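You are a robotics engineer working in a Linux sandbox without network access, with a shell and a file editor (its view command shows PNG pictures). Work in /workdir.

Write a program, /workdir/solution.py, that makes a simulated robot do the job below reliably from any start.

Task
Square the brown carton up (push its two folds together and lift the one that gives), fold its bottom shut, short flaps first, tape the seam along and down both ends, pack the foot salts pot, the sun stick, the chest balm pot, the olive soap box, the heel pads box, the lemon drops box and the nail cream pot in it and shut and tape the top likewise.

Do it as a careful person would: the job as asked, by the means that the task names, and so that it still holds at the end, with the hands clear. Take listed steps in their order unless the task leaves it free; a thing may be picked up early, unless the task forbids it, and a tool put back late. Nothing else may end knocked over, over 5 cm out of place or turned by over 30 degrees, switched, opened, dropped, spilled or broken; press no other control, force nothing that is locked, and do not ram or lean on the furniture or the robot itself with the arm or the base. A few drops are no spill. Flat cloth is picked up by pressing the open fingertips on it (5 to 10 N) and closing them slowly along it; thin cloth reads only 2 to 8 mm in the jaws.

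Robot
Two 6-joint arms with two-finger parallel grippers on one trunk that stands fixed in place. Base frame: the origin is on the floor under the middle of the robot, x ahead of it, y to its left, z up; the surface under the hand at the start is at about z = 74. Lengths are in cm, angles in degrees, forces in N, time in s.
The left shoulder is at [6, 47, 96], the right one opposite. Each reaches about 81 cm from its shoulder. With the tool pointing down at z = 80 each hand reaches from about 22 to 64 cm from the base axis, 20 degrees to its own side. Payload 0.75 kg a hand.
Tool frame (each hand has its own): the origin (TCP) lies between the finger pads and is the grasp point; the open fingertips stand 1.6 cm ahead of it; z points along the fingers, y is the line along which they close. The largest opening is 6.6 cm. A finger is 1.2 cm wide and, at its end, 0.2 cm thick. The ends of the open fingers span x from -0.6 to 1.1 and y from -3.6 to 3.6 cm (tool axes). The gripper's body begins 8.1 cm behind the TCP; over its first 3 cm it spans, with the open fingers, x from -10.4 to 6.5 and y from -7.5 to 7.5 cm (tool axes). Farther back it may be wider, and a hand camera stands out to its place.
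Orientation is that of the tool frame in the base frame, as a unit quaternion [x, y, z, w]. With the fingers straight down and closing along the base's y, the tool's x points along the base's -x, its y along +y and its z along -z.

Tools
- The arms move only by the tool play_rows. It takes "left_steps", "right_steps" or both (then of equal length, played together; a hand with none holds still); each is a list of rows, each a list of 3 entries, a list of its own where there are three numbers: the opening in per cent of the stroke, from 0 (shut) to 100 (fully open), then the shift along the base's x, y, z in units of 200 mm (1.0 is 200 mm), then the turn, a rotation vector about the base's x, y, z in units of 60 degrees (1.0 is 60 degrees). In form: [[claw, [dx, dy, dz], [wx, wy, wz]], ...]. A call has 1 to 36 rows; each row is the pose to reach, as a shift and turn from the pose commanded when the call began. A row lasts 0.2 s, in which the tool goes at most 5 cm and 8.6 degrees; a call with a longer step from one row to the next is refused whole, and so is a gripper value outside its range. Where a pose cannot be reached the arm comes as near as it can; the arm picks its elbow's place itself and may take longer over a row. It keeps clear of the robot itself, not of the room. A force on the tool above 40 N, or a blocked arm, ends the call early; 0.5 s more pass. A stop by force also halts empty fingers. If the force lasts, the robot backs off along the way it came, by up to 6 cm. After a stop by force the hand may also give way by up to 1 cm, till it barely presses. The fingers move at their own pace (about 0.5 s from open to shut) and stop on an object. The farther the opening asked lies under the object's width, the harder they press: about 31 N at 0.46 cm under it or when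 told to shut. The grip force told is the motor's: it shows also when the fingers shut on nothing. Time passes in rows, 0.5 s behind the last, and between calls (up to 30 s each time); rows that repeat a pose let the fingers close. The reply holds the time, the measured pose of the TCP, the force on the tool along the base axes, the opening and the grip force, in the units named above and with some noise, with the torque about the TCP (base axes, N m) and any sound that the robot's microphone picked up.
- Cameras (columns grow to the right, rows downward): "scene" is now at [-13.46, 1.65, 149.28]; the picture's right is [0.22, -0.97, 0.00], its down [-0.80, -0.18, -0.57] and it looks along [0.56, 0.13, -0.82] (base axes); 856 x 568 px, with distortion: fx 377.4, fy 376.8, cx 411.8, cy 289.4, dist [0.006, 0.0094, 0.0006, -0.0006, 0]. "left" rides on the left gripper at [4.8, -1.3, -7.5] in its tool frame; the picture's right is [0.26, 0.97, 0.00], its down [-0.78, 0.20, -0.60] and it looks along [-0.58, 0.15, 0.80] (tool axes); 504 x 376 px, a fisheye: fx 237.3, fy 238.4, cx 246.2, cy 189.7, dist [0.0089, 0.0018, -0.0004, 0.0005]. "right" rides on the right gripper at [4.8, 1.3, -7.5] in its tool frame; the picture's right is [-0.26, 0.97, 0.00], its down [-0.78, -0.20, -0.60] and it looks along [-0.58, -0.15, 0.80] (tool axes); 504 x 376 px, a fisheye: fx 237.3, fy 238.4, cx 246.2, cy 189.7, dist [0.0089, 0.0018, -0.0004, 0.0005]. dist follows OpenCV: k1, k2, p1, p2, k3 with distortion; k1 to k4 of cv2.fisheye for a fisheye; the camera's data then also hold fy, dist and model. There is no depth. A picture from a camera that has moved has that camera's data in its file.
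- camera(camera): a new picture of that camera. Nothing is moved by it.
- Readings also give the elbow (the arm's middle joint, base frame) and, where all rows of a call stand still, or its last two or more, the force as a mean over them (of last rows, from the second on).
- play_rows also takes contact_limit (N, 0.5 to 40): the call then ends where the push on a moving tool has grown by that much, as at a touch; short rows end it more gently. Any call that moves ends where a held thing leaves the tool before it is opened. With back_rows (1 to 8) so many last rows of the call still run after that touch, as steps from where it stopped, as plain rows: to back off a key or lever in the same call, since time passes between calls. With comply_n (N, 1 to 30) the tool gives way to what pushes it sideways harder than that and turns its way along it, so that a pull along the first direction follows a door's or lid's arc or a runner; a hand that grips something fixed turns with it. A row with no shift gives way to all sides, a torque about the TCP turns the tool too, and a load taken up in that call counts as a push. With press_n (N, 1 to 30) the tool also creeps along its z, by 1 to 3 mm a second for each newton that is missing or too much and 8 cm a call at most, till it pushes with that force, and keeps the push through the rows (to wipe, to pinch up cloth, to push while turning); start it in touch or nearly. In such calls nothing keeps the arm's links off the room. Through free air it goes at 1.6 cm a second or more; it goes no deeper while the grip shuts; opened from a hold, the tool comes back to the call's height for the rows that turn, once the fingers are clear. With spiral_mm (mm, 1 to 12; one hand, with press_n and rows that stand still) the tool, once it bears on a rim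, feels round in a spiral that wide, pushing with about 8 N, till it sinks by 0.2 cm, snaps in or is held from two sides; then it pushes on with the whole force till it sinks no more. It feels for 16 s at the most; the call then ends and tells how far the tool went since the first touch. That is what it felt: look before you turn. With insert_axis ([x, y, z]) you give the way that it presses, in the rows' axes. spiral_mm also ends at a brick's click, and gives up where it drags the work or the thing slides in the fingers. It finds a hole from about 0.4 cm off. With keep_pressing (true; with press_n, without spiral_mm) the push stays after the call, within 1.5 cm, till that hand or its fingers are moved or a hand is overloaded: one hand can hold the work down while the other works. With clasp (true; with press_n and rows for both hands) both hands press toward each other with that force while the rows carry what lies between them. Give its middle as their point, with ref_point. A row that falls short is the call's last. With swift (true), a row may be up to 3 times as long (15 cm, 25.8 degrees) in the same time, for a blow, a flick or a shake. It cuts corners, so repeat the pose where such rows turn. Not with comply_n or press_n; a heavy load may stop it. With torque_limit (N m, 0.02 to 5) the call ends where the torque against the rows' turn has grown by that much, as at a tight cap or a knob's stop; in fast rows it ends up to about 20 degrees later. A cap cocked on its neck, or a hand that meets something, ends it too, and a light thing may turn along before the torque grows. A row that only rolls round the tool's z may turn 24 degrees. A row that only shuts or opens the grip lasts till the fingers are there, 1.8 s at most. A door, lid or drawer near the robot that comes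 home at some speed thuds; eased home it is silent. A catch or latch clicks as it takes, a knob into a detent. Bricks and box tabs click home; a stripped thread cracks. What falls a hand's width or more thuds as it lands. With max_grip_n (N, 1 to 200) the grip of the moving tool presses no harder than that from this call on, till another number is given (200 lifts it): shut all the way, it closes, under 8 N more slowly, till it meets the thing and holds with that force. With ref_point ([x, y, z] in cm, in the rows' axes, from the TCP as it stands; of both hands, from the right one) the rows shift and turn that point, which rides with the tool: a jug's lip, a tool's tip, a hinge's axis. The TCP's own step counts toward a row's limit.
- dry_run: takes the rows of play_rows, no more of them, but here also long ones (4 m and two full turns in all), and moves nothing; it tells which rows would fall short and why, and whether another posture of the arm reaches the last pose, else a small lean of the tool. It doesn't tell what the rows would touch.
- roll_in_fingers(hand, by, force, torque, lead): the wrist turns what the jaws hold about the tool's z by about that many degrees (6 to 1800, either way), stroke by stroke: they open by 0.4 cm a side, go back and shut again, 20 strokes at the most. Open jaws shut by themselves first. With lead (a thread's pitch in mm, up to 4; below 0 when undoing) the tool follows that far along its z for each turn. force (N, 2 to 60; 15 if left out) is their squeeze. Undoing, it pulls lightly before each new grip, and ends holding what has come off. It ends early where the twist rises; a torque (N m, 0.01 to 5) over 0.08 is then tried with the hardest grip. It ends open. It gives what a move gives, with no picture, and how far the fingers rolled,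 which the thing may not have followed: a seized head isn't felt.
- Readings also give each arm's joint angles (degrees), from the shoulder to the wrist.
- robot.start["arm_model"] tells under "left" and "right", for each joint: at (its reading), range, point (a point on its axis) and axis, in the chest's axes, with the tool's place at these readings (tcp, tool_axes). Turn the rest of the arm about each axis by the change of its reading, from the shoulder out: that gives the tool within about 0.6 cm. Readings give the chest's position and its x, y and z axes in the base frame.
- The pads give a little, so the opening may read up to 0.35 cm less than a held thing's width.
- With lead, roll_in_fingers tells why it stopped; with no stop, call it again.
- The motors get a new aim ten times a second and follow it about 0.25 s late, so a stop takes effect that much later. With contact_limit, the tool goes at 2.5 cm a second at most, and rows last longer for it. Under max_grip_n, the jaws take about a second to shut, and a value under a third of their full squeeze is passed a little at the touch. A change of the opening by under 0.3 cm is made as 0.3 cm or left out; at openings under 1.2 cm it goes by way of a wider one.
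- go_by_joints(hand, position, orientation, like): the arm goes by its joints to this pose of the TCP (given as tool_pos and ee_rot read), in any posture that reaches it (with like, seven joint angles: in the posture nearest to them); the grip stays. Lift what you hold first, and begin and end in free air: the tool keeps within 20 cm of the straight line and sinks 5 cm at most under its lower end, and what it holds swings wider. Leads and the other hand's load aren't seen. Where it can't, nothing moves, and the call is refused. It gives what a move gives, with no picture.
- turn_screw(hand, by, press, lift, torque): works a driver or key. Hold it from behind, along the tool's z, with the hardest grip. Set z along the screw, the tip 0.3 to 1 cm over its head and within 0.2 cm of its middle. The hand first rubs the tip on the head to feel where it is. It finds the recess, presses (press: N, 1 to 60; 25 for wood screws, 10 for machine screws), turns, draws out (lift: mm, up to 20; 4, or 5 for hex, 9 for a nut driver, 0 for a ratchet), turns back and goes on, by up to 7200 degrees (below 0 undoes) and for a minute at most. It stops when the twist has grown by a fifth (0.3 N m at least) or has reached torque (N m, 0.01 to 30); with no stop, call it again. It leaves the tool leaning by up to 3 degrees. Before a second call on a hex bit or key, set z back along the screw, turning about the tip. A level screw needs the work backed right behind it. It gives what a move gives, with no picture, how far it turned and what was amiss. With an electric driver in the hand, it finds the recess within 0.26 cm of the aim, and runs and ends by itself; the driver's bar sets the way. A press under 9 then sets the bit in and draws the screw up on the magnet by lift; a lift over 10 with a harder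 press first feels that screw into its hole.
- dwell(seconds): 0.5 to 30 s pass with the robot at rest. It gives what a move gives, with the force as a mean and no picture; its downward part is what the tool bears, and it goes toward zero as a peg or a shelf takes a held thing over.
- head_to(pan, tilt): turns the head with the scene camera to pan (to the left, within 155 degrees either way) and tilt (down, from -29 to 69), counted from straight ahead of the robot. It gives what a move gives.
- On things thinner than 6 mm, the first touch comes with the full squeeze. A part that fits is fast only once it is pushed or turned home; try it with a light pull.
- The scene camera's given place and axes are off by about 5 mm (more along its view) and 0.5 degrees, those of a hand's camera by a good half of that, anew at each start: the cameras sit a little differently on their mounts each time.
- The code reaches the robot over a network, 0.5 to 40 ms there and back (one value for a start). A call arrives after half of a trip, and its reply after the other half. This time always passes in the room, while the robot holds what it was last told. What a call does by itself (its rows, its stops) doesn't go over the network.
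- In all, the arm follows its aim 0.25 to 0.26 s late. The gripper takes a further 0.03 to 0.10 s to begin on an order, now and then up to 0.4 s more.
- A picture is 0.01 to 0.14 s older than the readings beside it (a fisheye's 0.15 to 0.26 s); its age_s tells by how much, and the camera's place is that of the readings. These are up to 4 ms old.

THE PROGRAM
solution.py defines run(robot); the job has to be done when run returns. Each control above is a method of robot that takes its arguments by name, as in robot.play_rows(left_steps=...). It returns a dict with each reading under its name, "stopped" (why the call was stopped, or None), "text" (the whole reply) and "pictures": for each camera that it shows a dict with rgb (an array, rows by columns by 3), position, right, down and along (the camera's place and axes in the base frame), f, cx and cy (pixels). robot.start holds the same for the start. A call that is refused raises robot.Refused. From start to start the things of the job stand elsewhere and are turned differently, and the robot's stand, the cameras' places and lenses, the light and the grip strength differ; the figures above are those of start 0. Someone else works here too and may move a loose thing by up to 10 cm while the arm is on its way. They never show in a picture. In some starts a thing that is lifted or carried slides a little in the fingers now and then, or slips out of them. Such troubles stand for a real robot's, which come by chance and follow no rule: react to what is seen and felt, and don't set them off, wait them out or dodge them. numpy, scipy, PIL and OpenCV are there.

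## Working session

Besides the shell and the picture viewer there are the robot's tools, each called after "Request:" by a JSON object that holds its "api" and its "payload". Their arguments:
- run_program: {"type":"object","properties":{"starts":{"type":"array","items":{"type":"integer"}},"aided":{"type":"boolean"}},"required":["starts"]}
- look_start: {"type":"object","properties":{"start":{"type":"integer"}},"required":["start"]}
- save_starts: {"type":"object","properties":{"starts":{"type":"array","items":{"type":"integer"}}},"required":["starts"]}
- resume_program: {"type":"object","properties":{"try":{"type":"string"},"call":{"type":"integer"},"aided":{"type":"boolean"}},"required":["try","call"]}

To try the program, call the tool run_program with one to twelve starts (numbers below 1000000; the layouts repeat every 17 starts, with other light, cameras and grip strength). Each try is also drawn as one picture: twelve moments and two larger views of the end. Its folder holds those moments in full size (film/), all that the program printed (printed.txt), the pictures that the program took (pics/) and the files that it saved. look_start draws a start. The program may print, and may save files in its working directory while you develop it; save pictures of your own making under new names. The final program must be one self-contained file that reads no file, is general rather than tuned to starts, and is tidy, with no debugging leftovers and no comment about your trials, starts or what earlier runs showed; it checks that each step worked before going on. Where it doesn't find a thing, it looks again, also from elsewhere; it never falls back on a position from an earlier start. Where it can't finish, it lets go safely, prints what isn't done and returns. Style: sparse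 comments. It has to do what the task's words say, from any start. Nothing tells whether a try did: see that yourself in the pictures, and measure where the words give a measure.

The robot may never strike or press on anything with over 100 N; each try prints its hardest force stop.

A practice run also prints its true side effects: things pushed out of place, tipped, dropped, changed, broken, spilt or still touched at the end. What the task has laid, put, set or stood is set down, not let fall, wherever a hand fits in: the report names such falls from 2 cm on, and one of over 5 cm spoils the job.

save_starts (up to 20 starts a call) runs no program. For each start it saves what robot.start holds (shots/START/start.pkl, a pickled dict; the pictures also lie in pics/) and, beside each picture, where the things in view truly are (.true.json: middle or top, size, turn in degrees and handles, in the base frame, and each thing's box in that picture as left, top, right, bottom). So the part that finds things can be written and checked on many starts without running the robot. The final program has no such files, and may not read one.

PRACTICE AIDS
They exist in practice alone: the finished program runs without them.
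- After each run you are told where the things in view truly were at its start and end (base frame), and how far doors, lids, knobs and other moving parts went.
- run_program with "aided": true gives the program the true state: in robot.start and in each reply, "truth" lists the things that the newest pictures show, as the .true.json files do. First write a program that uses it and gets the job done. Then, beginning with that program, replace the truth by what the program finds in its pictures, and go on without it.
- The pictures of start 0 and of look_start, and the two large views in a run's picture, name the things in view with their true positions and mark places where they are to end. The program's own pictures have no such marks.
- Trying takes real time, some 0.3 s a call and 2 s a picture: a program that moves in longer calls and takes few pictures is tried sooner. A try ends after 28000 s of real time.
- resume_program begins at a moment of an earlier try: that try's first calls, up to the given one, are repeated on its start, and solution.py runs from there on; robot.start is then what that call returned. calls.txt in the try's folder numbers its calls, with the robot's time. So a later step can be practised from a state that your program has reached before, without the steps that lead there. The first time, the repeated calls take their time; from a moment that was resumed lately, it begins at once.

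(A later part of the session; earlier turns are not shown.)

```bash
cd /workdir && cat src/j_tape.py src/k_turn.py src/l_pack.py src/m_job.py
```

```text
# ---------------------------------------------------------------- the tape gun

ROLLER, HANDLE, NOSE, BALANCE = vec(13.75, -5, 77.8), vec(-4.3, -1.85, 77.8), vec(15.5, -5, BOARD), vec(3.2, -1, 77.6)
DROOP, GUN_WEIGHT = 40, 4.2
HANGING_EDGES = joined(ring(3.75, .95, 80.2, 5.3, 14, STEP), ring(3.75, .95, 80.2, 3.6, 12, EITHER), ring(14, -5, 80.3, 1.4, 6, STEP), edges([
    ((-15, -2.8, 76.4), (-3, -2.8, 76.4), STEP, 6), ((-15, -1, 79.1), (-9, -1, 79.1), STEP, 3), ((-15.4, -1, 76.6), (-15.4, -1, 79), STEP, 1)]))

# The roller's place along the seam and its height, the gun's lean, and the push along and down. Under 45 degrees the blade cuts.
BESIDE = (-18, 1, 8)
TO_THE_WALL = ((-14.5, -4.2, 15), (-12.5, -4.2, 15, 4), (-11.8, -4.2, 15, 9), (-11.8, -3, 15, 9))
UP_THE_WALL = ((-11.8, 0, 15, 9), (-12.5, 1, 15, 3))
ONTO_THE_TOP = ((-12.3, 3, 15), (-9.5, 3.2, 25), (-9.5, 1.8, 30, 0, 8), (-8.5, 1.8, 30, 3, 8), (-3, 1.8, 30, 3, 8))
ALONG_THE_TOP = ((10.6, 1.8, 38, 3, 8), (10.8, 3, 42), (13.5, 3.5, 60), (14.3, 1.5, 68), (13.8, 0, 68))
DOWN_THE_WALL = ((12.2, 0, 68, -9), (12.2, -1, 68, -9, 3), (12.2, -2, 68, -9, 3))
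CUT = ((12.2, -3.2, 68, -9, 3), (12.2, -3.2, 38, -8), (14, -3.2, 38))
AWAY = ((19, -2, 35), (19, 7, 25))


def gun_hold(droop):
    """The tool's pose as seen from the roller, when the gun droops so far in the jaws."""
    return Pose(HANDLE - ROLLER, ry(-droop) @ rz(180) @ DOWN, 0)


def raising_way(gun, roll):
    """Lifts the handle while the nose rests: first the gun swivels in the jaws, then the hand tips along."""
    handle, way = rz(gun[2]) @ HANDLE + (*gun[:2], 0), []
    for t in np.linspace(0, 1, 6):
        G = rz(gun[2] - 25 * t) @ ry(DROOP * t / .6)
        way.append(Pose(vec(*handle[:2] + (0, 7 * t), BOARD + G[2] @ (HANDLE - NOSE)),
                        G @ rx(roll * (1 - t)) @ gun_hold(min(DROOP * t / .6, DROOP)).R, 0))
    return way + [shifted(way[-1], vec(0, 2, 5))]


def find_hold(view, tool, hold):
    """How the gun hangs in the jaws, if it is near this hold."""
    def changed(x):
        R = turn((0, x[3], x[4]))
        return hold._replace(p=hold.p - x[:3], R=R @ hold.R)

    def model(x):
        held = changed(x)
        points = (HANGING_EDGES.points - ROLLER - held.p) @ held.R @ tool.R.T + tool.p
        return [sketch(view, HANGING_EDGES._replace(points=points))]

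    x, score = best_search(model, [(.8, 0, 0, droop, 0) for droop in (0, -8, 8)], (1, .2, .5, 4, 1.5), 12)
    return changed(x) if score.sum() > 7 else None


class Taper(Folder):
    def rolling(self, y, z, lean, along=0, down=0):
        G, hold = rx(-lean) @ rz(180) @ ry(90), self.gun_hold
        push = (vec(0, along, -down), -hold.p @ hold.R) if along or down else None
        return self.carton.at(Pose(vec(max(0, lean - 38) / 35, y, z) + G @ hold.p, G @ hold.R, 0, push))

    def roll(self, steps, speed=.8):
        """Returns the sounds that it made."""
        self.body.sounds = []
        if not self.body.move(self.right, [self.rolling(*step) for step in steps], speed=speed, spin=5, hold=1):
            raise Failed('the tape gun was stopped')
        heard = list(self.body.sounds); gunlog(self, steps[-1])
        return heard

    def gun_way(self):
        ways = [raising_way(self.gun, -roll) + [self.rolling(*BESIDE)] for roll in range(11)]
        return self.roomiest(self.right, [pinch_way(way[0], STROKE, 9) + way for way in ways], .8, GUN_PARTS)

    def take_gun(self):
        body, arm, self.gun_hold = self.body, self.right, gun_hold(DROOP)
        for _ in range(4):
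            self.approach(right=self.gun_way())
            was = self.gun
            self.note_gun(find_gun([body.look(), body.look(arm)], was)); print('gun', was, self.gun)
            if math.dist(was[:2], self.gun[:2]) < 1:
                break
        way = self.gun_way()
        body.move(arm, way[:2], speed=1.5, options=FIRM)
        body.move(arm, way[2])
        if not 1.7 < arm.opening < 2.9:
            body.move(arm, way[1::-1], speed=1.5)
            raise Failed('the hand missed the tape gun')
        arm.load = GUN_WEIGHT / 2, np.zeros(3)
        body.move(arm, way[3:6], speed=1.2, options={'max_grip_n': 10}, hold=1)
        body.move(arm, way[5], options=FIRM, hold=2)
        body.move(arm, way[6:8], speed=1.2, spin=5)
        arm.load = GUN_WEIGHT, (BALANCE - HANDLE) @ self.gun_hold.R
        body.move(arm, way[8:], speed=2, spin=6)

    def put_gun_back(self):
        body, arm = self.body, self.right
        roller = (arm.pose.p - arm.pose.R @ self.gun_hold.R.T @ self.gun_hold.p - self.carton.top) @ self.carton.R
        if abs(roller[0]) < 6 and roller[1] > -17:
            side = np.sign(roller[1]) * 2.5 * (roller[2] < 1)
            self.roll([(roller[1] + side, roller[2] + .5, 25), (roller[1] + side, 7, 25), (-18, 7, 10), BESIDE], 2.5)
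        self.gun_hold = gun_hold(DROOP)
        way = self.gun_way()
        body.move(arm, way[:7:-1], speed=2.5, spin=6)
        body.settle(arm)
        arm.load = GUN_WEIGHT / 2, np.zeros(3)
        body.move(arm, way[7:1:-1], speed=1.2, spin=5)
        arm.empty()
        body.move(arm, way[1])
        body.move(arm, way[0], speed=2)

    def lay_strip(self):
        """One strip up the right wall, along the seam and down the left wall; says whether it ran unbroken."""
        body, arm = self.body, self.right
        body.settle(arm)
        hold = find_hold(body.look(), arm.pose, self.gun_hold)
        if hold is None:
            raise Failed('the tape gun is not to be seen in the hand')
        print('hold', hold.p - gun_hold(DROOP).p, turn_of(hold.R @ gun_hold(DROOP).R.T)); self.gun_hold = hold
        self.roll(TO_THE_WALL[:1], 2)
        body.settle(arm)
        self.roll(TO_THE_WALL[1:])
        heard = [self.roll(UP_THE_WALL), self.roll(ONTO_THE_TOP)]
        self.hold_down(HOLDING, (-1, 2.5, 2.8), (5.5, 0, 2.8), (5.5, 0, .9), (5.5, 0, .9, 20))
        heard.append(self.roll(ALONG_THE_TOP))
        body.settle(arm)
        heard.append(self.roll(DOWN_THE_WALL))
        self.roll(CUT)
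        self.roll(AWAY, 2)
        self.hold_down((5.5, 0, .9), (7, 1, 4), (14, 4, 12))
        return all('rip' in sounds and 'snap' not in sounds for sounds in heard)

    def tape_seen(self):
        """At which places of the strip there is tape to be seen."""
        views, carton = [self.look()], self.carton
        for arm in (self.left, self.right):
            outward = arm.sign * carton.R[:, 1]
            views.append(self.peek(arm, carton.top + LONG * outward, distance=12, side=unit(outward + Z)))
        return np.any([carton.taped(view) for view in views], 0)

    def seal(self):
        """Folds the upper end shut and tapes it."""
        strips = 0
        for _ in range(5):
            if self.carton.shut:
                self.approach(left=[self.carton.at(over_flaps(*step)) for step in ((0, 3, 8), HOLDING)])
                self.hold_down(HOLDING, (*HOLDING, 20))
            else:
                self.make_ready_to_fold()
                if not self.fold_flaps():
                    self.reopened()
                    continue
            self.see_carton(self.right)
            self.take_gun(); gunlog(self, 'ready')
            unbroken, strips = self.lay_strip(), strips + 1
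            self.put_gun_back()
            self.see_carton()
            taped = self.tape_seen(); print(unbroken, taped * 1)
            if taped.all() and (unbroken or strips > 1):
                return
            if not taped[2:-2].any():
                self.reopened()
        raise Failed('the seam does not get taped')


# ---------------------------------------------------------------- turning the carton over

CORNER = vec(7.9, 11.4, 0)
CLASP, CLASP_BELOW = 14, 1.8


def cupping(k, middle, R, pitch, out=0, force=0):
    """Open fingers round one of two opposite corners; middle and R are the carton's, at the height of the clasp."""
    d = k * unit((1, 1, 0))
    tip = k * CORNER + (out - STROKE / 2 + .6 * abs(sin(pitch))) * d
    hand = frame(-d * cos(pitch) - Z * sin(pitch), -k * np.cross(d, Z))
    return tip_at(middle + R @ tip, R @ hand, STROKE, (-k * force * R @ unit(CORNER), TIP * Z))


def clasping_way(k, start, goal, over):
    """Clasps the carton, takes it to a goal, rolling it over about its diagonal if need be, and lets go."""
    below = CLASP_BELOW * (1 if start.stance == 'bottom up' else -1)
    middle, end = start.centre - below * Z, goal.centre + (CLASP_BELOW - .3) * Z
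    corners = (start.panels.reshape(-1, 3) - middle) @ start.R
    yaw = goal.yaw + over * 2 * atan(*CORNER[:2])
    way = [cupping(k, middle + up * Z, start.R, 34, *step) for up, *step in ((7, 7), (0, 4.5), (0, 1.5), (0, 0), (0, 0, CLASP))]
    for t in np.linspace(0, 1, 25):
        R = rz(start.yaw + (yaw - start.yaw) * t) @ turn(186 * over * t * unit(CORNER))
        place = vec(*(middle + (end - middle) * t)[:2], BOARD + 1.5 + over - (corners @ R.T)[:, 2].min())
        way.append(cupping(k, place, R, (34 + 4 * t) * cos(186 * over * t), 0, CLASP))
    R = rz(yaw) @ turn(180 * over * unit(CORNER))
    leave = ((0, 0, CLASP), (0, 0, 3), (0, 1), (2.5, 4), (12, 6.5))
    return way + [cupping(k, end + up * Z, R, 38 * cos(180 * over), *step) for up, *step in leave]


class Turner(Taper):
    def clasp_and_move(self, goals):
        """Takes the carton in both hands to the goal that suits them best."""
        start, blocks = self.carton, self.body.obstacles('carton')

        def ways_to(goal):
            return {side: clasping_way(k, start, goal, goal.stance != start.stance) for side, k in SIDE.items()}

        def leeway(goal):
            return min(1, *(self.leeway(self.body.arms[side], way, blocks, 0) for side, way in ways_to(goal).items()))

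        goal = max(goals, key=leeway)
        if leeway(goal) <= 0:
            raise Failed('the arms have no room to move the carton')
        ways = ways_to(goal)
        self.approach(**ways)
        self.both(lambda arm: ways[arm.side][1], speed=2)
        self.both(lambda arm: ways[arm.side][2:5], speed=.7, hold=1); self.dev('clasp')
        self.both(lambda arm: ways[arm.side][5:-5], speed=2.5, spin=6); self.dev('rolled')
        self.both(lambda arm: ways[arm.side][-5:-3], speed=.6); self.dev('down')
        self.both(lambda arm: ways[arm.side][-3:], speed=1.5); self.dev('free')
        self.note_carton(goal)

    def turn_over(self):
        if self.carton.stance == 'bottom up':
            self.clasp_and_move([Carton('upright', x, y, yaw) for yaw in (0, -10, -20, -30) for x, y in ((39, -7), (39, -2), (36, -4))])
        self.see_carton()

    def put_in_place(self):
        """Turns and shifts the carton to where both hands can work on it: by a long flap while it is open and empty."""
        for _ in range(4):
            carton = self.carton
            goal = Carton(carton.stance, *WORK[carton.stance], carton.skew, carton.flaps)
            if math.dist(carton.place, goal.place) < 2.5 and abs(carton.yaw - goal.yaw) < 5:
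                return
            if np.abs(carton.flaps[[FAR, NEAR]]).max() < 10 and not any(carton.encloses(item.centre) for item in self.items):
                holds = [on_long_flap(side, 0, slant) for slant in (0, -25, 25) for side in (-1, 1)]
                self.carry(self.right, [(hold, 0) for hold in holds + flipped(holds)], goal)
            else:
                self.clasp_and_move([goal])
            self.see_carton()


# ---------------------------------------------------------------- packing

class Packer(Turner):
    def place_in_carton(self, item, hold, planned):
        """The tool's pose that stands the item at its place; it was to be held as planned, and is held so."""
        u, v, heading, _ = PLACES[item.name]
        R = self.carton.R @ rz(heading) @ LEANING @ planned.R.T @ hold.R
        return self.put_at(item, hold, R, (self.carton.centre + self.carton.R @ (u, v, 0))[:2], 1.1)

    def hand_over(self, item):
        """Stands the item where the right hand can take it for packing."""
        between_arms = [vec(max(26, self.board[0] - 13) + x, y) for x, y in ((0, 9), (0, 11), (2, 11), (0, 7))]
        right = self.free_places(item, self.right, (-8, -11, 6, 9, 3, 12), (26, 29, 23))
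        self.shift(item, lambda arm: between_arms if arm is self.left else right)

    def put_in(self, item, planned):
        body, arm = self.body, self.right
        move = Move(0, arm, planned, self.place_in_carton(item, planned, planned), OVER_THE_FLAPS)
        with self.holding(item, move):
            view, hold = self.bring(item, move)
            views = [self.look(), view]
            for view in views:
                view.hide(item.held(arm.pose, hold).block())
            carton, score = self.carton.fitted(views, (1, 1, 2, 0, 2, 1, 2, 1), reach=12); cartonlog(self, carton, score, views)
            self.note_carton(carton)
            put = self.place_in_carton(item, hold, planned)
            body.move(arm, [shifted(put, up * Z)._replace(grip=0) for up in (OVER_THE_FLAPS, 10)], speed=2)
            body.settle(arm)
            self.set_down(item, arm, hold, put)
        was = item.centre; ok = item.track(self.look(arm)); itemlog(self, item, was, ok)
        body.move(arm, shifted(put, 15 * Z))

    def is_packed(self, item):
        return self.carton.encloses(item.centre) and (item.centre + item.corners @ item.axes.T)[:, 2].max() < self.carton.top[2]

    def pack(self, item):
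        hold = self.packing_hold(item)
        if hold is None:
            self.hand_over(item)
        else:
            self.put_in(item, hold)

    def pack_all(self):
        self.put_in_place()
        self.set_long_flaps(46, 35, 70)
        for item in sorted(self.items, key=lambda item: list(PLACES).index(item.name)):
            if not self.persevere(item, self.is_packed, self.pack):
                raise Failed(f'the {item.name} could not be packed')


# ---------------------------------------------------------------- the job

class Job(Packer):
    def stages(self):
        return [('finding the bench', self.get_ready), ('clearing the goods out of the way', self.clear_bench),
                ('squaring the carton up', self.square_up), ('standing it up', self.stand_up),
                ('folding and taping its bottom', self.seal), ('turning it over', self.turn_over),
                ('packing the goods', self.pack_all), ('folding and taping its top', self.seal),
                ('drawing the hands back', lambda: self.park(self.left, self.right))]

    def recover(self):
        """After a mishap the hands let go and draw back."""
        if self.right.load:
            self.put_gun_back()
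        for arm in (self.left, self.right):
            self.let_go(arm)
        self.park(self.left, self.right)
        if self.carton:
            self.see_carton()

    def do(self, stage):
        for tries_left in (2, 1, 0):
            try:
                return stage()
            except Failed as trouble:
                if not tries_left:
                    raise
                print(f'Once more: {trouble}.')
                self.recover()
```

```bash
cd /workdir && cat src/dev.py mk2.py e2.py L.py fake.py c27.py
```

```text
import pickle, base64, zlib
np.set_printoptions(precision=2, suppress=True, linewidth=160)
def fm(v, n=1): return '(' + ','.join(f'{x:.{n}f}' for x in v) + ')'
say=print
def print(*a,**k):
    with open('log.txt','a') as o: say(*a,file=o,**k)
    if a and isinstance(a[0],str) and a[0][:4] in ('STOP','SHOR','Once'): say(*[str(x)[:90] for x in a])
class Spy:
    """dev wrapper: keeps the newest truth, logs everything"""
    def __init__(s, robot): s.merge = None; s._r = robot; s.start = robot.start; s.Refused = robot.Refused; s.T = {}; s.last = robot.start; s.n = CALL0; s.tag = ''; s.note(robot.start)
    def note(s, r):
        if r.get('truth'): s.T = {t['name'].replace('brown carton ', ''): t for t in r['truth']}
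        if s.merge is not None and r.get('truth'): s.merge.update(s.T)
        if 'time_s' in r: s.last = r
    def __getattr__(s, k):
        f = getattr(s._r, k)
        def g(**a):
            r = f(**a); s.n += 1; s.note(r)
            if r.get('stopped'): print('STOP', s.n, r['stopped'][:150])
            for key in r:
                if 'reach' in key: print('SHORT', s.n, key[:10], r[key])
            if k == 'camera':
                c = r['pictures'][a['camera']]
                with open('shots.pkl', 'ab') as o: pickle.dump((s.n, s.tag, a['camera'], {**c, 'rgb': cv2.imencode('.png', c['rgb'])[1]}, r.get('truth'), {k: v for k, v in s.last.items() if k not in ('pictures', 'text', 'truth')}), o)
            return r
        return g
def flatten(o,seen):
    if isinstance(o,(Spy,View)): return None
    if isinstance(o,tuple) and hasattr(o,'_fields'): return ('#T',type(o).__name__,[flatten(x,seen) for x in o])
    if type(o).__name__ in globals() and hasattr(o,'__dict__') and not isinstance(o,np.ndarray):
        if id(o) in seen: return ('#R',id(o))
        seen.add(id(o)); return ('#O',type(o).__name__,id(o),{k:flatten(v,seen) for k,v in o.__dict__.items() if not callable(v)})
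    if isinstance(o,dict): return {k:flatten(v,seen) for k,v in o.items()}
    if isinstance(o,(list,tuple)): return type(o)(flatten(x,seen) for x in o)
    return o
def unflatten(o,seen):
    if isinstance(o,tuple) and o and isinstance(o[0],str) and o[0][:1]=='#':
        if o[0]=='#T': return globals()[o[1]](*[unflatten(x,seen) for x in o[2]])
        if o[0]=='#R': return seen[o[1]]
        x=seen[o[2]]=object.__new__(globals()[o[1]]); x.__dict__.update({k:unflatten(v,seen) for k,v in o[3].items()}); return x
    if isinstance(o,dict): return {k:unflatten(v,seen) for k,v in o.items()}
    if isinstance(o,(list,tuple)): return type(o)(unflatten(x,seen) for x in o)
    return o
def save(j,name): pickle.dump((j.body.robot.n,flatten(j,set())),open(f'ck_{name}.pkl','wb'))
def restore(blob,robot):
    j=unflatten(pickle.loads(zlib.decompress(base64.b64decode(blob)))[1],{}); j.body.robot=robot; return j
def flaps(b):
    return ' '.join(f"{''.join(w[0] for w in n.split()[:2])}={t['now']:.0f}" for n, t in sorted(b.robot.T.items()) if 'flap' in n)
def tbox(b, end='bottom'):
    T = b.robot.T; P = {k: vec(*T[f'{k} {end} flap']['pivot']) for k in ('left', 'right', 'front', 'back') if f'{k} {end} flap' in T}
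    if 'left' in P and 'right' in P: c = (P['left'] + P['right']) / 2; n = unit((P['left'] - P['right']) * vec(1, 1, 0))
    else: c = (P['front'] + P['back']) / 2 - .4 * Z; n = unit(np.cross(Z, P['back'] - P['front']))
    return c, n * np.sign(n @ vec(-.5, 1, 0))
def guntrue(b):
    t = b.robot.T['red tape gun']; h = vec(*t['handles'][0]); d = unit(vec(*t['centre']) - h)
    w = unit(np.cross(d, -b.right.pose.R[:, 1])); u = turn(-10.2 * w) @ d; G = np.column_stack([u, np.cross(w, u), w])
    return h + 23.5 * u - 3.3 * G[:, 1], G
END='bottom'
def tcart(T):
    """true state from the truth list: walls and flaps"""
    s=''
    for n in ('left wall','right wall'):
        if n in T: s=f"a={T[n]['now']:.0f}"; break
    else:
        if 'back wall' in T: s=f"a={180-T['back wall']['now']:.0f}"
    s+=' '+' '.join(f"{''.join(w[0] for w in n.split()[:2])}={t['now']:.0f}" for n,t in sorted(T.items()) if 'flap' in n and (abs(t['now'])>1.5 or END in n))
    if 'brown carton' in T: t=T['brown carton']; s+=f" C{t['centre']} y{t['yaw']} t{t['tilt']}"
    return s
def dev(j,tag,cam='scene'):
    r=j.body.robot; r.tag=tag; r.camera(camera=cam)
    print(r.n,tag,*[f"{a.side[0]}{fm(a.pose.p-a.aim.p)}o{a.opening:.1f}" for a in (j.left,j.right)],tcart(r.T),*j.body.sounds); j.body.sounds=[]
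Job.dev=dev
_see=Folder.see_carton
def see_logged(j,*arms):
    r=j.body.robot; r.tag='seen'; r.merge={}; c=_see(j,*arms); T,r.merge=r.merge,None; print(r.n,'seen',fm(c.numbers),f'{j.score:.0f} |',tcart(T)); arms or save(j,f'c{r.n}'); return c
Folder.see_carton=see_logged
def seen(j,*arms): return j.see_carton(*arms)
def gunlog(j,tag):
    r=j.body.robot; r.tag=str(tag); r.camera(camera='scene'); c=j.carton; a=j.right; h=j.gun_hold
    s=f'{r.n} {tag} read{fm((a.pose.p+a.pose.R@(-h.p@h.R)-c.top)@c.R)}'
    try:
        c1,n1=tbox(j.body,END)
        if 'left '+END+' flap' not in r.T and not ('front '+END+' flap' in r.T): raise KeyError
        j.tb=c1,n1
    except KeyError: c1,n1=getattr(j,'tb',(c.top,c.R[:,1]))
    if 'red tape gun' in r.T:
        o,G=guntrue(j.body); B=np.column_stack([np.cross(n1,Z),n1,Z]); u=G[:,0]@B; ut=G[:,0]@a.pose.R
        s+=f' true{fm((o-c1)@B)} lean{atan(-u[1],-u[2]):.0f} side{57*u[0]:.0f} droop{atan(ut[2],ut[0]):.0f} box{fm(((c1-c.top)@c.R)[:2])}'
    print(s,flaps(j.body)[:17],*j.body.sounds); j.body.sounds=[]
_take=Body.take
def take_logged(s,reply):
    row=[]
    for h,a in s.arms.items():
        q=np.delete(vec(*reply[h+'_joint angles']),2); qc=min(inverse(h,a.sent.p,a.sent.R) or [q],key=lambda x:np.abs(wrap(x-q)).max())
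        if h+'_ft_force' in reply: row.append((h,q,wrap(qc-q),vec(*reply[h+'_ft_force']),vec(*reply[h+'_wrist_torque']),a.aim.push))
    if isinstance(s.robot,Spy):
        with open('forces.pkl','ab') as o: pickle.dump((s.robot.n,reply['stopped'],row),o)
    return _take(s,reply)
Body.take=take_logged
def itemlog(j,it,was,ok):
    r=j.body.robot; t=r.T.get(it.name); R=j.carton.R if j.carton else np.eye(3)
    print(r.n,it.name[:4],ok,f'{it.score:.2f}',fm(it.centre),'seen',fm((it.centre-was)@R),f'tilt{it.tilt:.0f}',*(['true',fm((vec(*t['centre'])+(CX,0,0)-was)@R),f"tilt{t['tilt']}"] if t else []))
CX=-.3
def cartonlog(j,c,score,views):
    r=j.body.robot; print(r.n,'carton',fm(c.numbers),f'{score:.0f}',r.T.get('inside',{}).get('top'),r.T.get('inside',{}).get('yaw'))
def holdlog(j,it,arm,hold,h):
    r=j.body.robot; P=arm.pose; a,b=it.held(P,hold),it.held(P,h); t=r.T.get(it.name)
    print(r.n,'hold',it.name[:4],f'{it.score:.2f} o{arm.opening:.1f}',fm((b.centre-a.centre)@P.R),f'tilt{b.tilt:.0f}',*(['true',fm((vec(*t['centre'])+(CX,0,0)-a.centre)@P.R),f"tilt{t['tilt']}"] if t else []))
_pers=Porter.persevere
def pers(j,*a):
    ok=_pers(j,*a); save(j,f'c{j.body.robot.n}'); return ok
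Porter.persevere=pers
def safe(f):
    def g(*a):
        try: return f(*a)
        except Exception as e: print('logger',f.__name__,repr(e))
    return g
itemlog,holdlog,cartonlog,gunlog,tcart=map(safe,(itemlog,holdlog,cartonlog,gunlog,tcart)); Job.dev=safe(dev)
_inspect=Bench.inspect
def inspect_logged(j,it,view):
    r=j.body.robot; r.tag='inspect'; ok=_inspect(j,it,view); t=r.T.get(it.name); print(r.n,'inspect',it.name[:4],ok,fm(it.centre),f'tilt{it.tilt:.0f}',*([t['centre'],t['tilt']] if t else [])); return ok
Bench.inspect=inspect_logged
import sys,glob,pickle,base64,zlib
# mk2.py [run start checkpoint]: solution.py = src/[a-y]_*.py + dev.py + e2.py
src=''.join(open(f).read() for f in sorted(glob.glob('src/[a-y]_*.py')))
import os
st='STATE=None\nCALL0=0\nFROM=None\n'
if len(sys.argv)>3:
    run=glob.glob(f'runs/{sys.argv[1].zfill(3)}_start{sys.argv[2]}')[0]; raw=open(f'{run}/ck_{sys.argv[3]}.pkl','rb').read(); n=pickle.loads(raw)[0]
    st=f'STATE={base64.b64encode(zlib.compress(raw))!r}\nCALL0={n}\nFROM={sys.argv[3]!r}\n'; print('resume',run[5:],n)
open('solution.py','w').write(src+open('src/dev.py').read()+st+f"UNTIL={os.environ.get('UNTIL',99)}\n"+open('e2.py').read())
def run(robot):
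    global END
    robot=Spy(robot); j=restore(STATE,robot) if STATE else Job(robot); S=j.stages(); j.stage=getattr(j,'stage',0)
    try:
        while j.stage<min(len(S),UNTIL):
            END='top' if j.stage>4 else 'bottom'; print('==',S[j.stage][0]); j.do(S[j.stage][1]); j.stage+=1; save(j,f's{j.stage}')
    except Exception as e:
        import traceback; print(traceback.format_exc()); say('FAILED',j.stage,repr(e),[f.name for f in traceback.extract_tb(e.__traceback__)][1:])
    say('stage',j.stage,'call',robot.n,f'cpu {time.process_time():.0f}')
import glob
exec(''.join(open(f).read() for f in sorted(glob.glob('/workdir/src/[a-y]_*.py'))))
CALL0=0
exec(open('/workdir/src/dev.py').read())
print=say
from PIL import Image
from mont import mont
def shots(run):
    run=glob.glob(f'/workdir/runs/{str(run).zfill(3)}*')[0]; out=[]
    with open(run+'/shots.pkl','rb') as f:
        while True:
            try: n,tag,cam,c,tr,r=pickle.load(f)
            except EOFError: return out
            c['rgb']=cv2.imdecode(c['rgb'],1); out.append((n,tag,cam,c,tr,r))
import tools
def view(S,target=(36,-9,92),f=700,w=504,h=376,cols=3):
    mont([tools.upright(s[3],list(target),f=f,w=w,h=h) if s[2]=='scene' else Image.fromarray(s[3]['rgb']).resize((w,h)) for s in S],'/workdir/v/a.png',cols,labels=[f'{s[0]} {s[1]}' for s in S])
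HAND=np.array([(0,3.6,1.6),(0,-3.6,1.6)]+[(x,y,z) for x in (-2.5,2.5) for y in (-7.5,7.5) for z in (-8.1,-11)]+[(6.5,y,z) for y in (-2,2) for z in (-7.5,-11)]+[(-10.4,y,z) for y in (-3,3) for z in (-9,-15)]+[(x,y,-20) for x in (-4,4) for y in (-4,4)])
def clear(P):
    W=P.p+HAND@P.R.T; plat=np.maximum(W[:,0]-18.5,W[:,2]-83.3).min()
    return min(plat,(W[2:,2]-74.9).min())
def track(side,way,q=None,first=None):
    Q=[]
    for P in way:
        S=postures(side,P.p,P.R)
        if not S: return None
        q=(S[first or 0] if q is None else min(S,key=lambda s:np.abs(s-q).max())); Q.append(q)
    return np.array(Q)
def marg(side,way):
    best=-99
    for f in (0,1):
        Q=track(side,way,first=f)
        if Q is not None: best=max(best,min(min(room(q) for q in Q),60-np.abs(np.diff(Q,axis=0)).max() if len(Q)>1 else 99))
    return best
def yawn(y): return vec(-sin(y),cos(y),0)

def shots(run,start=None):
    run=sorted(glob.glob(f'/workdir/runs/{str(run).zfill(3)}_start{"*" if start is None else start}'))[0]; out=[]
    with open(run+'/shots.pkl','rb') as f:
        while True:
            try: n,tag,cam,c,tr,r=pickle.load(f)
            except EOFError: return out
            c['rgb']=cv2.imdecode(c['rgb'],1); out.append((n,tag,cam,c,tr,r))
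def ortho(v,x0,x1,y0,y1,z,ppc=10,F=None):
    xs=x1-np.arange(int((x1-x0)*ppc))/ppc; ys=y1-np.arange(int((y1-y0)*ppc))/ppc
    A,B=np.meshgrid(xs,ys,indexing='ij'); P=np.stack([A,B,np.full(A.shape,z)],-1)
    if F is not None: P=F[0]+P@F[1].T
    uv=v.project(P).astype(np.float32)
    return cv2.remap(v.rgb,uv[...,0],uv[...,1],cv2.INTER_CUBIC)
def draw(d,s=None,scale=1):
    im=cv2.resize(d.view.rgb,None,fx=scale,fy=scale,interpolation=cv2.INTER_CUBIC)
    for i,m in enumerate(d.pixels[:,1]):
        if not d.shown[i] or np.abs(m).max()>3000: continue
        m=(m+.5)*scale-.5; cv2.circle(im,tuple(int(x*4) for x in m),5,(0,255,0) if s is None or s[i]>.25 else (255,0,255),-1,cv2.LINE_AA,2)
    return Image.fromarray(im)
def ck(run,start,name='ready'):
    return unflatten(pickle.load(open(f'/workdir/runs/{run:03d}_start{start}/ck_{name}.pkl','rb'))[1],{})
def trueview(j,s):
    v=View(s[3]); cam=s[2]
    v.p,v.R=v.nudged(j.body.head) if cam=='scene' else j.body.arms[cam].eye(v,np.delete(vec(*s[5][cam+'_joint angles']),2)); return v
import json
def truth(st):
    T={}
    for f in sorted(glob.glob(f'/workdir/shots/{st%17}/pics/*.true.json')):
        for t in json.load(open(f))['things']: T[t['name']]=t
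    return T
def calibrated(st):
    from fake import Fake
    j=Job(Fake()); b=j.body; j.board,j.flat,b.head,A=pickle.load(open(f'/workdir/runs/063_start{st}/cal.pkl','rb'))
    for h,(o,m) in A.items(): b.arms[h].offset,b.arms[h].mount=o,m
    return j
def crop(v,c,half=24,ppc=12):
    a=unit(c-v.p); r=unit(np.cross(a,Z)); d=np.cross(a,r); n=int(2*half*ppc); t=(np.arange(n)-n/2)/ppc
    P=c+t[None,:,None]*r+t[:,None,None]*d; uv=v.project(P).astype(np.float32)
    im=cv2.remap(v.rgb,uv[...,0],uv[...,1],cv2.INTER_CUBIC)
    def to(px):
        R=v.rays(px.reshape(-1,2)); W=v.p+R*(((c-v.p)@a)/(R@a))[:,None]-c
        return np.column_stack([W@r,W@d])*ppc+n/2
    return im,to
def sheet(run,start,tags=None,ck_=None,c=None,cols=4,half=22,ppc=8,cam=None,out='v/a.png'):
    S=[s for s in shots(run,start) if (tags is None or s[0] in tags or s[1] in tags) and (cam is None or s[2]==cam)]
    n=int(2*half*ppc)
    ims=[Image.fromarray(crop(View(s[3]),vec(*(c or (37,-6,86))),half,ppc)[0]) if s[2]=='scene' else Image.fromarray(s[3]['rgb']).resize((n,n*3//4)) for s in S]
    mont(ims,out,cols,labels=[f'{s[0]} {s[1]}' for s in S])
def over(c,v,half=20,ppc=12,centre=None):
    im,to=crop(v,c.centre if centre is None else centre,half,ppc); d=c.sketch(v); sc=responses(d,2)[1][:,2:7].max(1)
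    for p,sh,s in zip(d.pixels,d.shown,sc):
        if sh:
            m=to(p[1])[0]; cv2.circle(im,(int(m[0]*4),int(m[1]*4)),7,(0,255,0) if s>.25 else (255,0,255),-1,cv2.LINE_AA,2)
    return Image.fromarray(im)
def why(j,arm,way,but=('carton',)):
    out=[]; blocks=j.body.obstacles(*but)
    for q in arm.postures(way[1],-30):
        (B,a),(A,b)=arm.follow(q,way[:1]),arm.follow(q,way[2:]); Q=np.array(B[::-1]+A)
        g=[gap(padded(arm.balls(p,way[1].grip)),blocks) for p in Q]
        out.append(f'room{min(a,b):.0f} gap{min(g):.1f}@{np.argmin(g)}/{len(Q)} lo{fm(Q.min(0),0)} hi{fm(Q.max(0),0)}')
    return ' || '.join(out)
from L import *
class Fake:
    Refused=RuntimeError
    def __init__(s,q=None):
        s.q=q or {'left':vec(37.1,11.8,83.7,0,85.5,36.9),'right':vec(53.9,25.9,67.8,0,87.3,53.7)}; s.g=dict(left=6.59,right=6.59); s.t=0; s.log=[]; s.calls=0; s.tag=''; s.watch=None; s.start=s.reply()
    def reply(s):
        s.calls+=1; r={'stopped':None}
        for h in SIDE: r[h+'_joint angles']=np.insert(s.q[h],2,0); r[h+'_opening']=max(.3,s.g[h])
        return r
    def note(s):
        s.log.append((s.tag,dict(s.q),dict(s.g)))
        if s.watch: s.watch(s)
    def play_rows(s,left_steps=None,right_steps=None,**o):
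        W={h:w for h,w in (('left',left_steps),('right',right_steps)) if w}; P={h:forward(h,s.q[h]) for h in W}
        for i in range(len(list(W.values())[0])):
            for h,w in W.items():
                g,d,r=w[i]; Q=[wrap(q) for q in inverse(h,P[h][0]+20*vec(*d),turn(60*vec(*r))@P[h][1])]
                q=min(Q,key=lambda q:np.abs(q-s.q[h]).max())
                if room(q)<-.5 and q[2]>14 or np.abs(q-s.q[h]).max()>40 or q[4]*s.q[h][4]<0: print('BAD',s.tag,h,fm(s.q[h],0),fm(q,0))
                s.q[h]=q; s.g[h]=g*STROKE/100
            s.t+=.2; s.note()
        s.t+=.5; return s.reply()
    def go_by_joints(s,hand,position,orientation,like):
        q=np.delete(like,2)
        for x in np.linspace(s.q[hand],q,6): s.q[hand]=x; s.note()
        s.t+=1.5; return s.reply()
    def head_to(s,**a): return s.reply()
    def dwell(s,seconds): s.t+=seconds; return s.reply()
from fake import *
def offline(run,st,name):
    j=ck(run,st,name); f=Fake({h:a.joints for h,a in j.body.arms.items()}); j.body.robot=f; j.dev=lambda *a:None; return j
if __name__=='__main__':
    j=offline(85,2,'pack0'); it=j.items[6]
    stands = [vec(max(26, j.board[0] - 13) + x, y) for x, y in ((0, 9), (0, 11), (2, 11), (0, 7))]
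    m=j.plan_storing(it,stands,j.packing_hold); print(m.worth,m.put.p,m.put.R.round(2),m.hold.p)
    a=m.arm; print(why(j,a,[shifted(m.put,7*Z),m.put],(it.name,))); print(why(j,a,pick_way(held_at(it,m.hold)),(it.name,)))
    for n,b in j.body.things.items(): print(n,fm(b.centre),round(gap(a.balls(a.postures(shifted(m.put,7*Z))[0]),[b]),1))
    print(j.board)
```

```bash
cd /workdir && sed -n '/== squaring/,$p' runs/097_start0/log.txt | cut -c1-190 | head -70; ls runs/097_start0/ | tr '\n' ' '
```

```text
== squaring the carton up
244 away l(0.3,0.2,-0.3)o0.2 r(-0.2,-0.0,-0.5)o1.4 a=96 bb=0 rb=-0 C[41.9, 3.4, 75.1] y-93.0 t0
246 over l(0.3,0.3,-0.2)o0.2 r(0.1,-1.1,-1.6)o1.2 a=135 fb=0 rb=-0 C[41.7, 1.1, 75.1] y-90.0 t0
248 back l(0.3,0.3,-0.1)o0.2 r(0.1,-0.1,-0.1)o3.0 a=101 bb=0 fb=0 rb=-0 C[41.3, 0.8, 75.1] y-90.0 t0
256 seen (42.0,-0.3,0.1,9.3,0.0,0.0,0.0,0.0) 129 | a=81 bb=0 lb=0 rb=-0 C[41.3, 0.8, 75.1] y-90.0 t0
== standing it up
265 pinch l(0.8,0.7,-0.8)o0.0 r(0.2,-0.0,-0.5)o6.6 a=54 bb=6 fb=1 lb=0 rb=-2 C[46.9, 0.3, 75.1] y-102.0 t0
274 seen (46.7,-3.7,-12.1,35.5,0.0,0.0,0.0,0.0) 110 | a=54 bb=6 fb=1 lb=0 rb=-2 C[46.9, 0.4, 75.1] y-102.0 t0
Once more: the hand missed the flap.
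289 seen (46.7,-3.7,-12.1,35.5,0.0,0.0,0.0,0.0) 110 | a=54 bb=6 fb=1 lb=0 rb=-2 C[46.9, 0.4, 75.1] y-102.0 t0
294 pinch l(-0.0,0.0,-0.2)o0.2 r(0.4,0.1,-0.8)o6.6 a=61 bb=2 fb=1 lb=0 rb=-2 C[46.3, -0.4, 75.2] y-98.0 t2
296 carried l(-0.0,0.1,-0.1)o0.2 r(0.5,0.1,-0.7)o6.6 a=75 bb=2 fb=1 lb=0 rb=-2 C[30.3, -12.9, 88.5] y-47.0 t91
304 seen (37.9,-9.8,41.9,14.8,3.2,3.5,1.7,-1.2) 140 | a=75 bb=3 fb=1 lb=0 rb=-2 C[30.5, -13.4, 87.5] y-48.0 t90
== folding and taping its bottom
310 in l(-0.1,-0.1,0.4)o0.0 r(0.5,0.2,-0.8)o6.6 a=75 bb=3 fb=1 lb=0 rb=-2 C[30.7, -13.2, 87.9] y-48.0 t91
312 bent l(-0.1,0.0,0.2)o0.0 r(0.5,0.2,-0.8)o6.6 a=75 bb=3 fb=1 lb=0 rb=-2 C[32.6, -11.5, 90.3] y-48.0 t102
318 seen (37.9,-9.8,41.7,15.0,2.9,3.4,1.6,-1.2) 142 | a=75 bb=3 fb=1 lb=0 rb=-2 C[30.5, -13.4, 87.5] y-48.0 t90
325 pinch l(-0.1,-0.0,-0.7)o6.6 r(-0.0,0.2,0.1)o0.2 a=84 bb=3 fb=1 lb=8 rb=-1 C[32.3, -14.0, 87.6] y-42.0 t90
327 twist l(-0.1,0.0,-0.6)o6.6 r(0.2,0.1,1.1)o0.4 a=84 bb=3 fb=-4 lb=52 rb=-1 C[32.6, -14.4, 87.8] y-41.0 t90
334 seen (38.7,-9.2,48.2,5.9,3.8,27.4,-3.2,-1.3) 136 | a=84 bb=4 fb=-2 lb=25 rb=-1 C[32.4, -14.5, 87.5] y-42.0 t90
340 pinch l(-0.2,0.1,-0.5)o6.6 r(0.2,-0.1,0.0)o0.3 a=88 bb=4 fb=-1 lb=25 rb=2 C[32.9, -15.3, 87.6] y-40.0 t90
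342 twist l(-0.2,0.1,-0.5)o6.6 r(2.0,-1.6,2.7)o3.4 a=86 bb=3 fb=-1 lb=25 rb=2 C[31.3, -13.7, 87.5] y-40.0 t90
349 seen (37.0,-8.0,49.5,5.2,3.6,26.0,-3.5,1.4) 132 | a=85 bb=3 fb=-1 lb=25 rb=2 C[31.0, -13.4, 87.5] y-40.0 t90
356 pinch l(-0.2,0.1,-0.5)o6.6 r(0.1,0.0,-0.0)o0.3 a=88 bb=3 fb=-1 lb=25 rb=2 C[31.3, -14.0, 87.6] y-39.0 t90
358 twist l(-0.2,0.1,-0.5)o6.6 r(2.1,-1.5,2.7)o3.4 a=86 bb=3 fb=-1 lb=25 rb=2 C[29.8, -12.5, 87.5] y-39.0 t90
365 seen (35.3,-6.4,50.9,2.9,3.4,25.7,-3.4,1.7) 129 | a=87 bb=3 fb=-1 lb=25 rb=2 C[29.5, -12.1, 87.5] y-39.0 t90
372 pinch l(-0.3,0.1,-0.5)o6.6 r(0.2,-0.2,0.3)o0.3 a=88 bb=3 fb=-1 lb=25 rb=2 C[29.9, -12.6, 87.6] y-38.0 t90
374 twist l(-0.2,0.2,-0.5)o6.6 r(2.2,-1.5,2.9)o3.0 a=86 bb=3 fb=-1 lb=25 rb=2 C[28.4, -11.0, 87.5] y-38.0 t90
381 seen (34.1,-5.3,51.5,4.3,3.7,26.2,-3.8,1.4) 132 | a=86 bb=3 fb=-1 lb=25 rb=2 C[28.3, -11.0, 87.5] y-38.0 t90
387 pinch l(-0.2,0.2,-0.5)o6.6 r(-0.0,0.1,-0.0)o0.2 a=86 bb=3 fb=-1 lb=25 rb=2 C[28.3, -11.0, 87.5] y-38.0 t90
389 carried l(-0.2,0.2,-0.5)o6.6 r(0.1,-0.1,-0.2)o0.2 a=85 bb=3 fb=-2 lb=25 rb=2 C[29.2, -13.2, 88.3] y-48.0 t92
397 seen (36.3,-8.2,41.8,5.9,2.8,26.6,0.7,1.7) 129 | a=84 bb=3 fb=0 lb=25 rb=2 C[29.5, -12.8, 87.5] y-48.0 t90
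407 arc l(-1.3,-1.1,3.1)o6.6 r(1.7,0.1,2.6)o6.6 a=80 fb=-32 ft=-4 lb=74 rb=2 C[32.0, -12.2, 87.5] y-29.0 t90
SHORT 409 left hand  row 9 (row 9: joint 4 at its end (1 is at the shoulder); short by 0.9 cm and 8.0 degrees)
422 seen (39.2,-23.6,81.9,11.5,2.3,31.5,-12.7,-0.6) 128 | a=78 bb=3 fb=-12 lb=36 rb=-1 C[36.0, -31.0, 87.5] y-8.0 t90
428 pinch l(0.2,0.1,-0.3)o6.6 r(0.1,-0.0,-0.0)o0.3 a=87 bb=3 fb=-12 lb=36 rb=2 C[37.5, -31.8, 87.7] y-5.0 t90
430 twist l(0.2,0.1,-0.3)o6.6 r(1.3,-0.6,2.6)o3.8 a=86 bb=3 fb=-12 lb=36 rb=2 C[34.0, -31.3, 87.5] y-6.0 t90
437 seen (36.4,-23.3,83.8,3.5,2.4,33.6,-12.3,1.0) 111 | a=87 bb=3 fb=-12 lb=36 rb=1 C[34.6, -31.0, 87.5] y-6.0 t90
444 pinch l(0.2,0.1,-0.2)o6.6 r(-0.2,-0.3,-0.0)o0.3 a=88 bb=3 fb=-12 lb=36 rb=2 C[34.7, -31.1, 87.7] y-6.0 t90
446 twist l(0.2,0.1,-0.2)o6.6 r(1.4,-0.9,2.6)o3.7 a=88 bb=3 fb=-12 lb=36 rb=2 C[31.7, -30.7, 87.5] y-8.0 t90
453 seen (33.9,-22.8,82.3,1.7,2.6,33.7,-12.4,1.5) 104 | a=89 bb=3 fb=-12 lb=36 rb=1 C[32.1, -30.4, 87.5] y-8.0 t90
460 pinch l(0.2,0.1,-0.1)o6.6 r(-0.2,-0.2,-0.2)o0.3 a=89 bb=3 fb=-12 lb=36 rb=2 C[32.0, -30.4, 87.6] y-7.0 t90
462 twist l(0.2,0.1,-0.1)o6.6 r(1.6,-0.9,2.7)o4.1 a=89 bb=3 fb=-12 lb=36 rb=3 C[29.5, -30.2, 87.7] y-9.0 t90
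469 seen (31.1,-22.1,80.8,0.9,2.4,36.6,-12.3,0.7) 104 | a=89 bb=3 fb=-12 lb=36 rb=1 C[29.1, -29.8, 87.5] y-9.0 t90
Once more: the arms have no room to move the carton.
484 seen (31.2,-22.2,80.8,0.9,2.3,35.1,-12.5,0.7) 104 | a=89 bb=3 fb=-12 lb=36 rb=1 C[29.1, -29.8, 87.5] y-9.0 t90
490 pinch l(0.2,-0.2,-0.8)o6.6 r(-0.2,-0.1,0.0)o0.3 a=89 bb=3 fb=-12 lb=36 rb=2 C[29.1, -29.8, 87.6] y-8.0 t90
STOP 491 stopped in row 16 (right hand): the force on the tool passed its limit at 40 N (the readings are from after the stop); the commanded pose is now the m
492 twist l(0.0,0.0,0.0)o6.6 r(0.0,0.0,0.0)o3.9 a=90 bb=3 fb=-12 lb=36 rb=3 C[28.0, -29.8, 87.9] y-9.0 t89
503 seen (31.5,-21.8,86.0,3.5,2.0,35.1,-12.4,1.1) 96 | a=87 bb=3 fb=-12 lb=36 rb=1 C[29.9, -29.5, 87.5] y-4.0 t90
509 pinch l(-0.1,-0.0,-0.2)o6.6 r(-0.1,0.2,-0.1)o0.3 a=88 bb=3 fb=-12 lb=36 rb=2 C[30.1, -29.6, 87.6] y-2.0 t90
STOP 510 stopped in row 16 (right hand): the force on the tool passed its limit at 40 N (the readings are from after the stop); the commanded pose is now the m
511 twist l(0.0,0.0,0.0)o6.6 r(0.0,0.0,0.0)o4.5 a=88 bb=3 fb=-12 lb=36 rb=2 C[28.1, -29.6, 88.1] y-3.0 t90
519 seen (29.8,-21.6,89.3,2.1,2.6,37.8,-10.8,0.9) 92 | a=88 bb=3 fb=-12 lb=36 rb=2 C[28.8, -29.3, 87.5] y0.0 t90
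526 pinch l(0.0,0.1,-0.0)o6.6 r(0.1,-0.0,-0.3)o0.2 a=88 bb=2 fb=-12 lb=36 rb=7 C[29.4, -29.5, 87.6] y1.0 t90
528 twist l(0.0,0.1,-0.0)o6.6 r(-0.1,0.8,0.8)o0.3 a=88 bb=1 fb=-12 lb=36 rb=52 C[28.7, -28.8, 87.8] y2.0 t90
535 seen (29.7,-21.7,90.2,0.7,1.5,37.1,-12.7,42.8) 83 | a=88 bb=2 fb=-12 lb=36 rb=25 C[28.9, -29.5, 87.5] y1.0 t90
Once more: the arms have no room to move the carton.
551 seen (29.7,-21.7,90.3,0.6,1.4,35.6,-12.5,43.3) 85 | a=88 bb=2 fb=-12 lb=36 rb=25 C[28.9, -29.5, 87.5] y1.0 t90
Traceback (most recent call last):
  File "solution.py", line 2251, in run
    END='top' if j.stage>4 else 'bottom'; print('==',S[j.stage][0]); j.do(S[j.stage][1]); j.stage+=1; save(j,f's{j.stage}')
                                                                     ~~~~^^^^^^^^^^^^^^^
  File "solution.py", line 2114, in do
    return stage()
  File "solution.py", line 1951, in seal
    self.make_ready_to_fold()
    ~~~~~~~~~~~~~~~~~~~~~~~^^
  File "solution.py", line 1808, in make_ready_to_fold
    self.put_in_place()
calls.txt ck_c106.pkl ck_c133.pkl ck_c156.pkl ck_c189.pkl ck_c210.pkl ck_c228.pkl ck_c256.pkl ck_c274.pkl ck_c289.pkl ck_c304.pkl ck_c318.pkl ck_c334.pkl ck_c349.pkl ck_c365.pkl ck_c381.pkl ck_c397.pkl ck_c422.pkl ck_c437.pkl ck_c453.pkl ck_c469.pkl ck_c484.pkl ck_c503.pkl ck_c519.pkl ck_c535.pkl ck_c551.pkl ck_c81.pkl ck_s1.pkl ck_s2.pkl ck_s3.pkl ck_s4.pkl film film.png forces.pkl log.txt pics printed.txt shots.pkl solution.py 
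```

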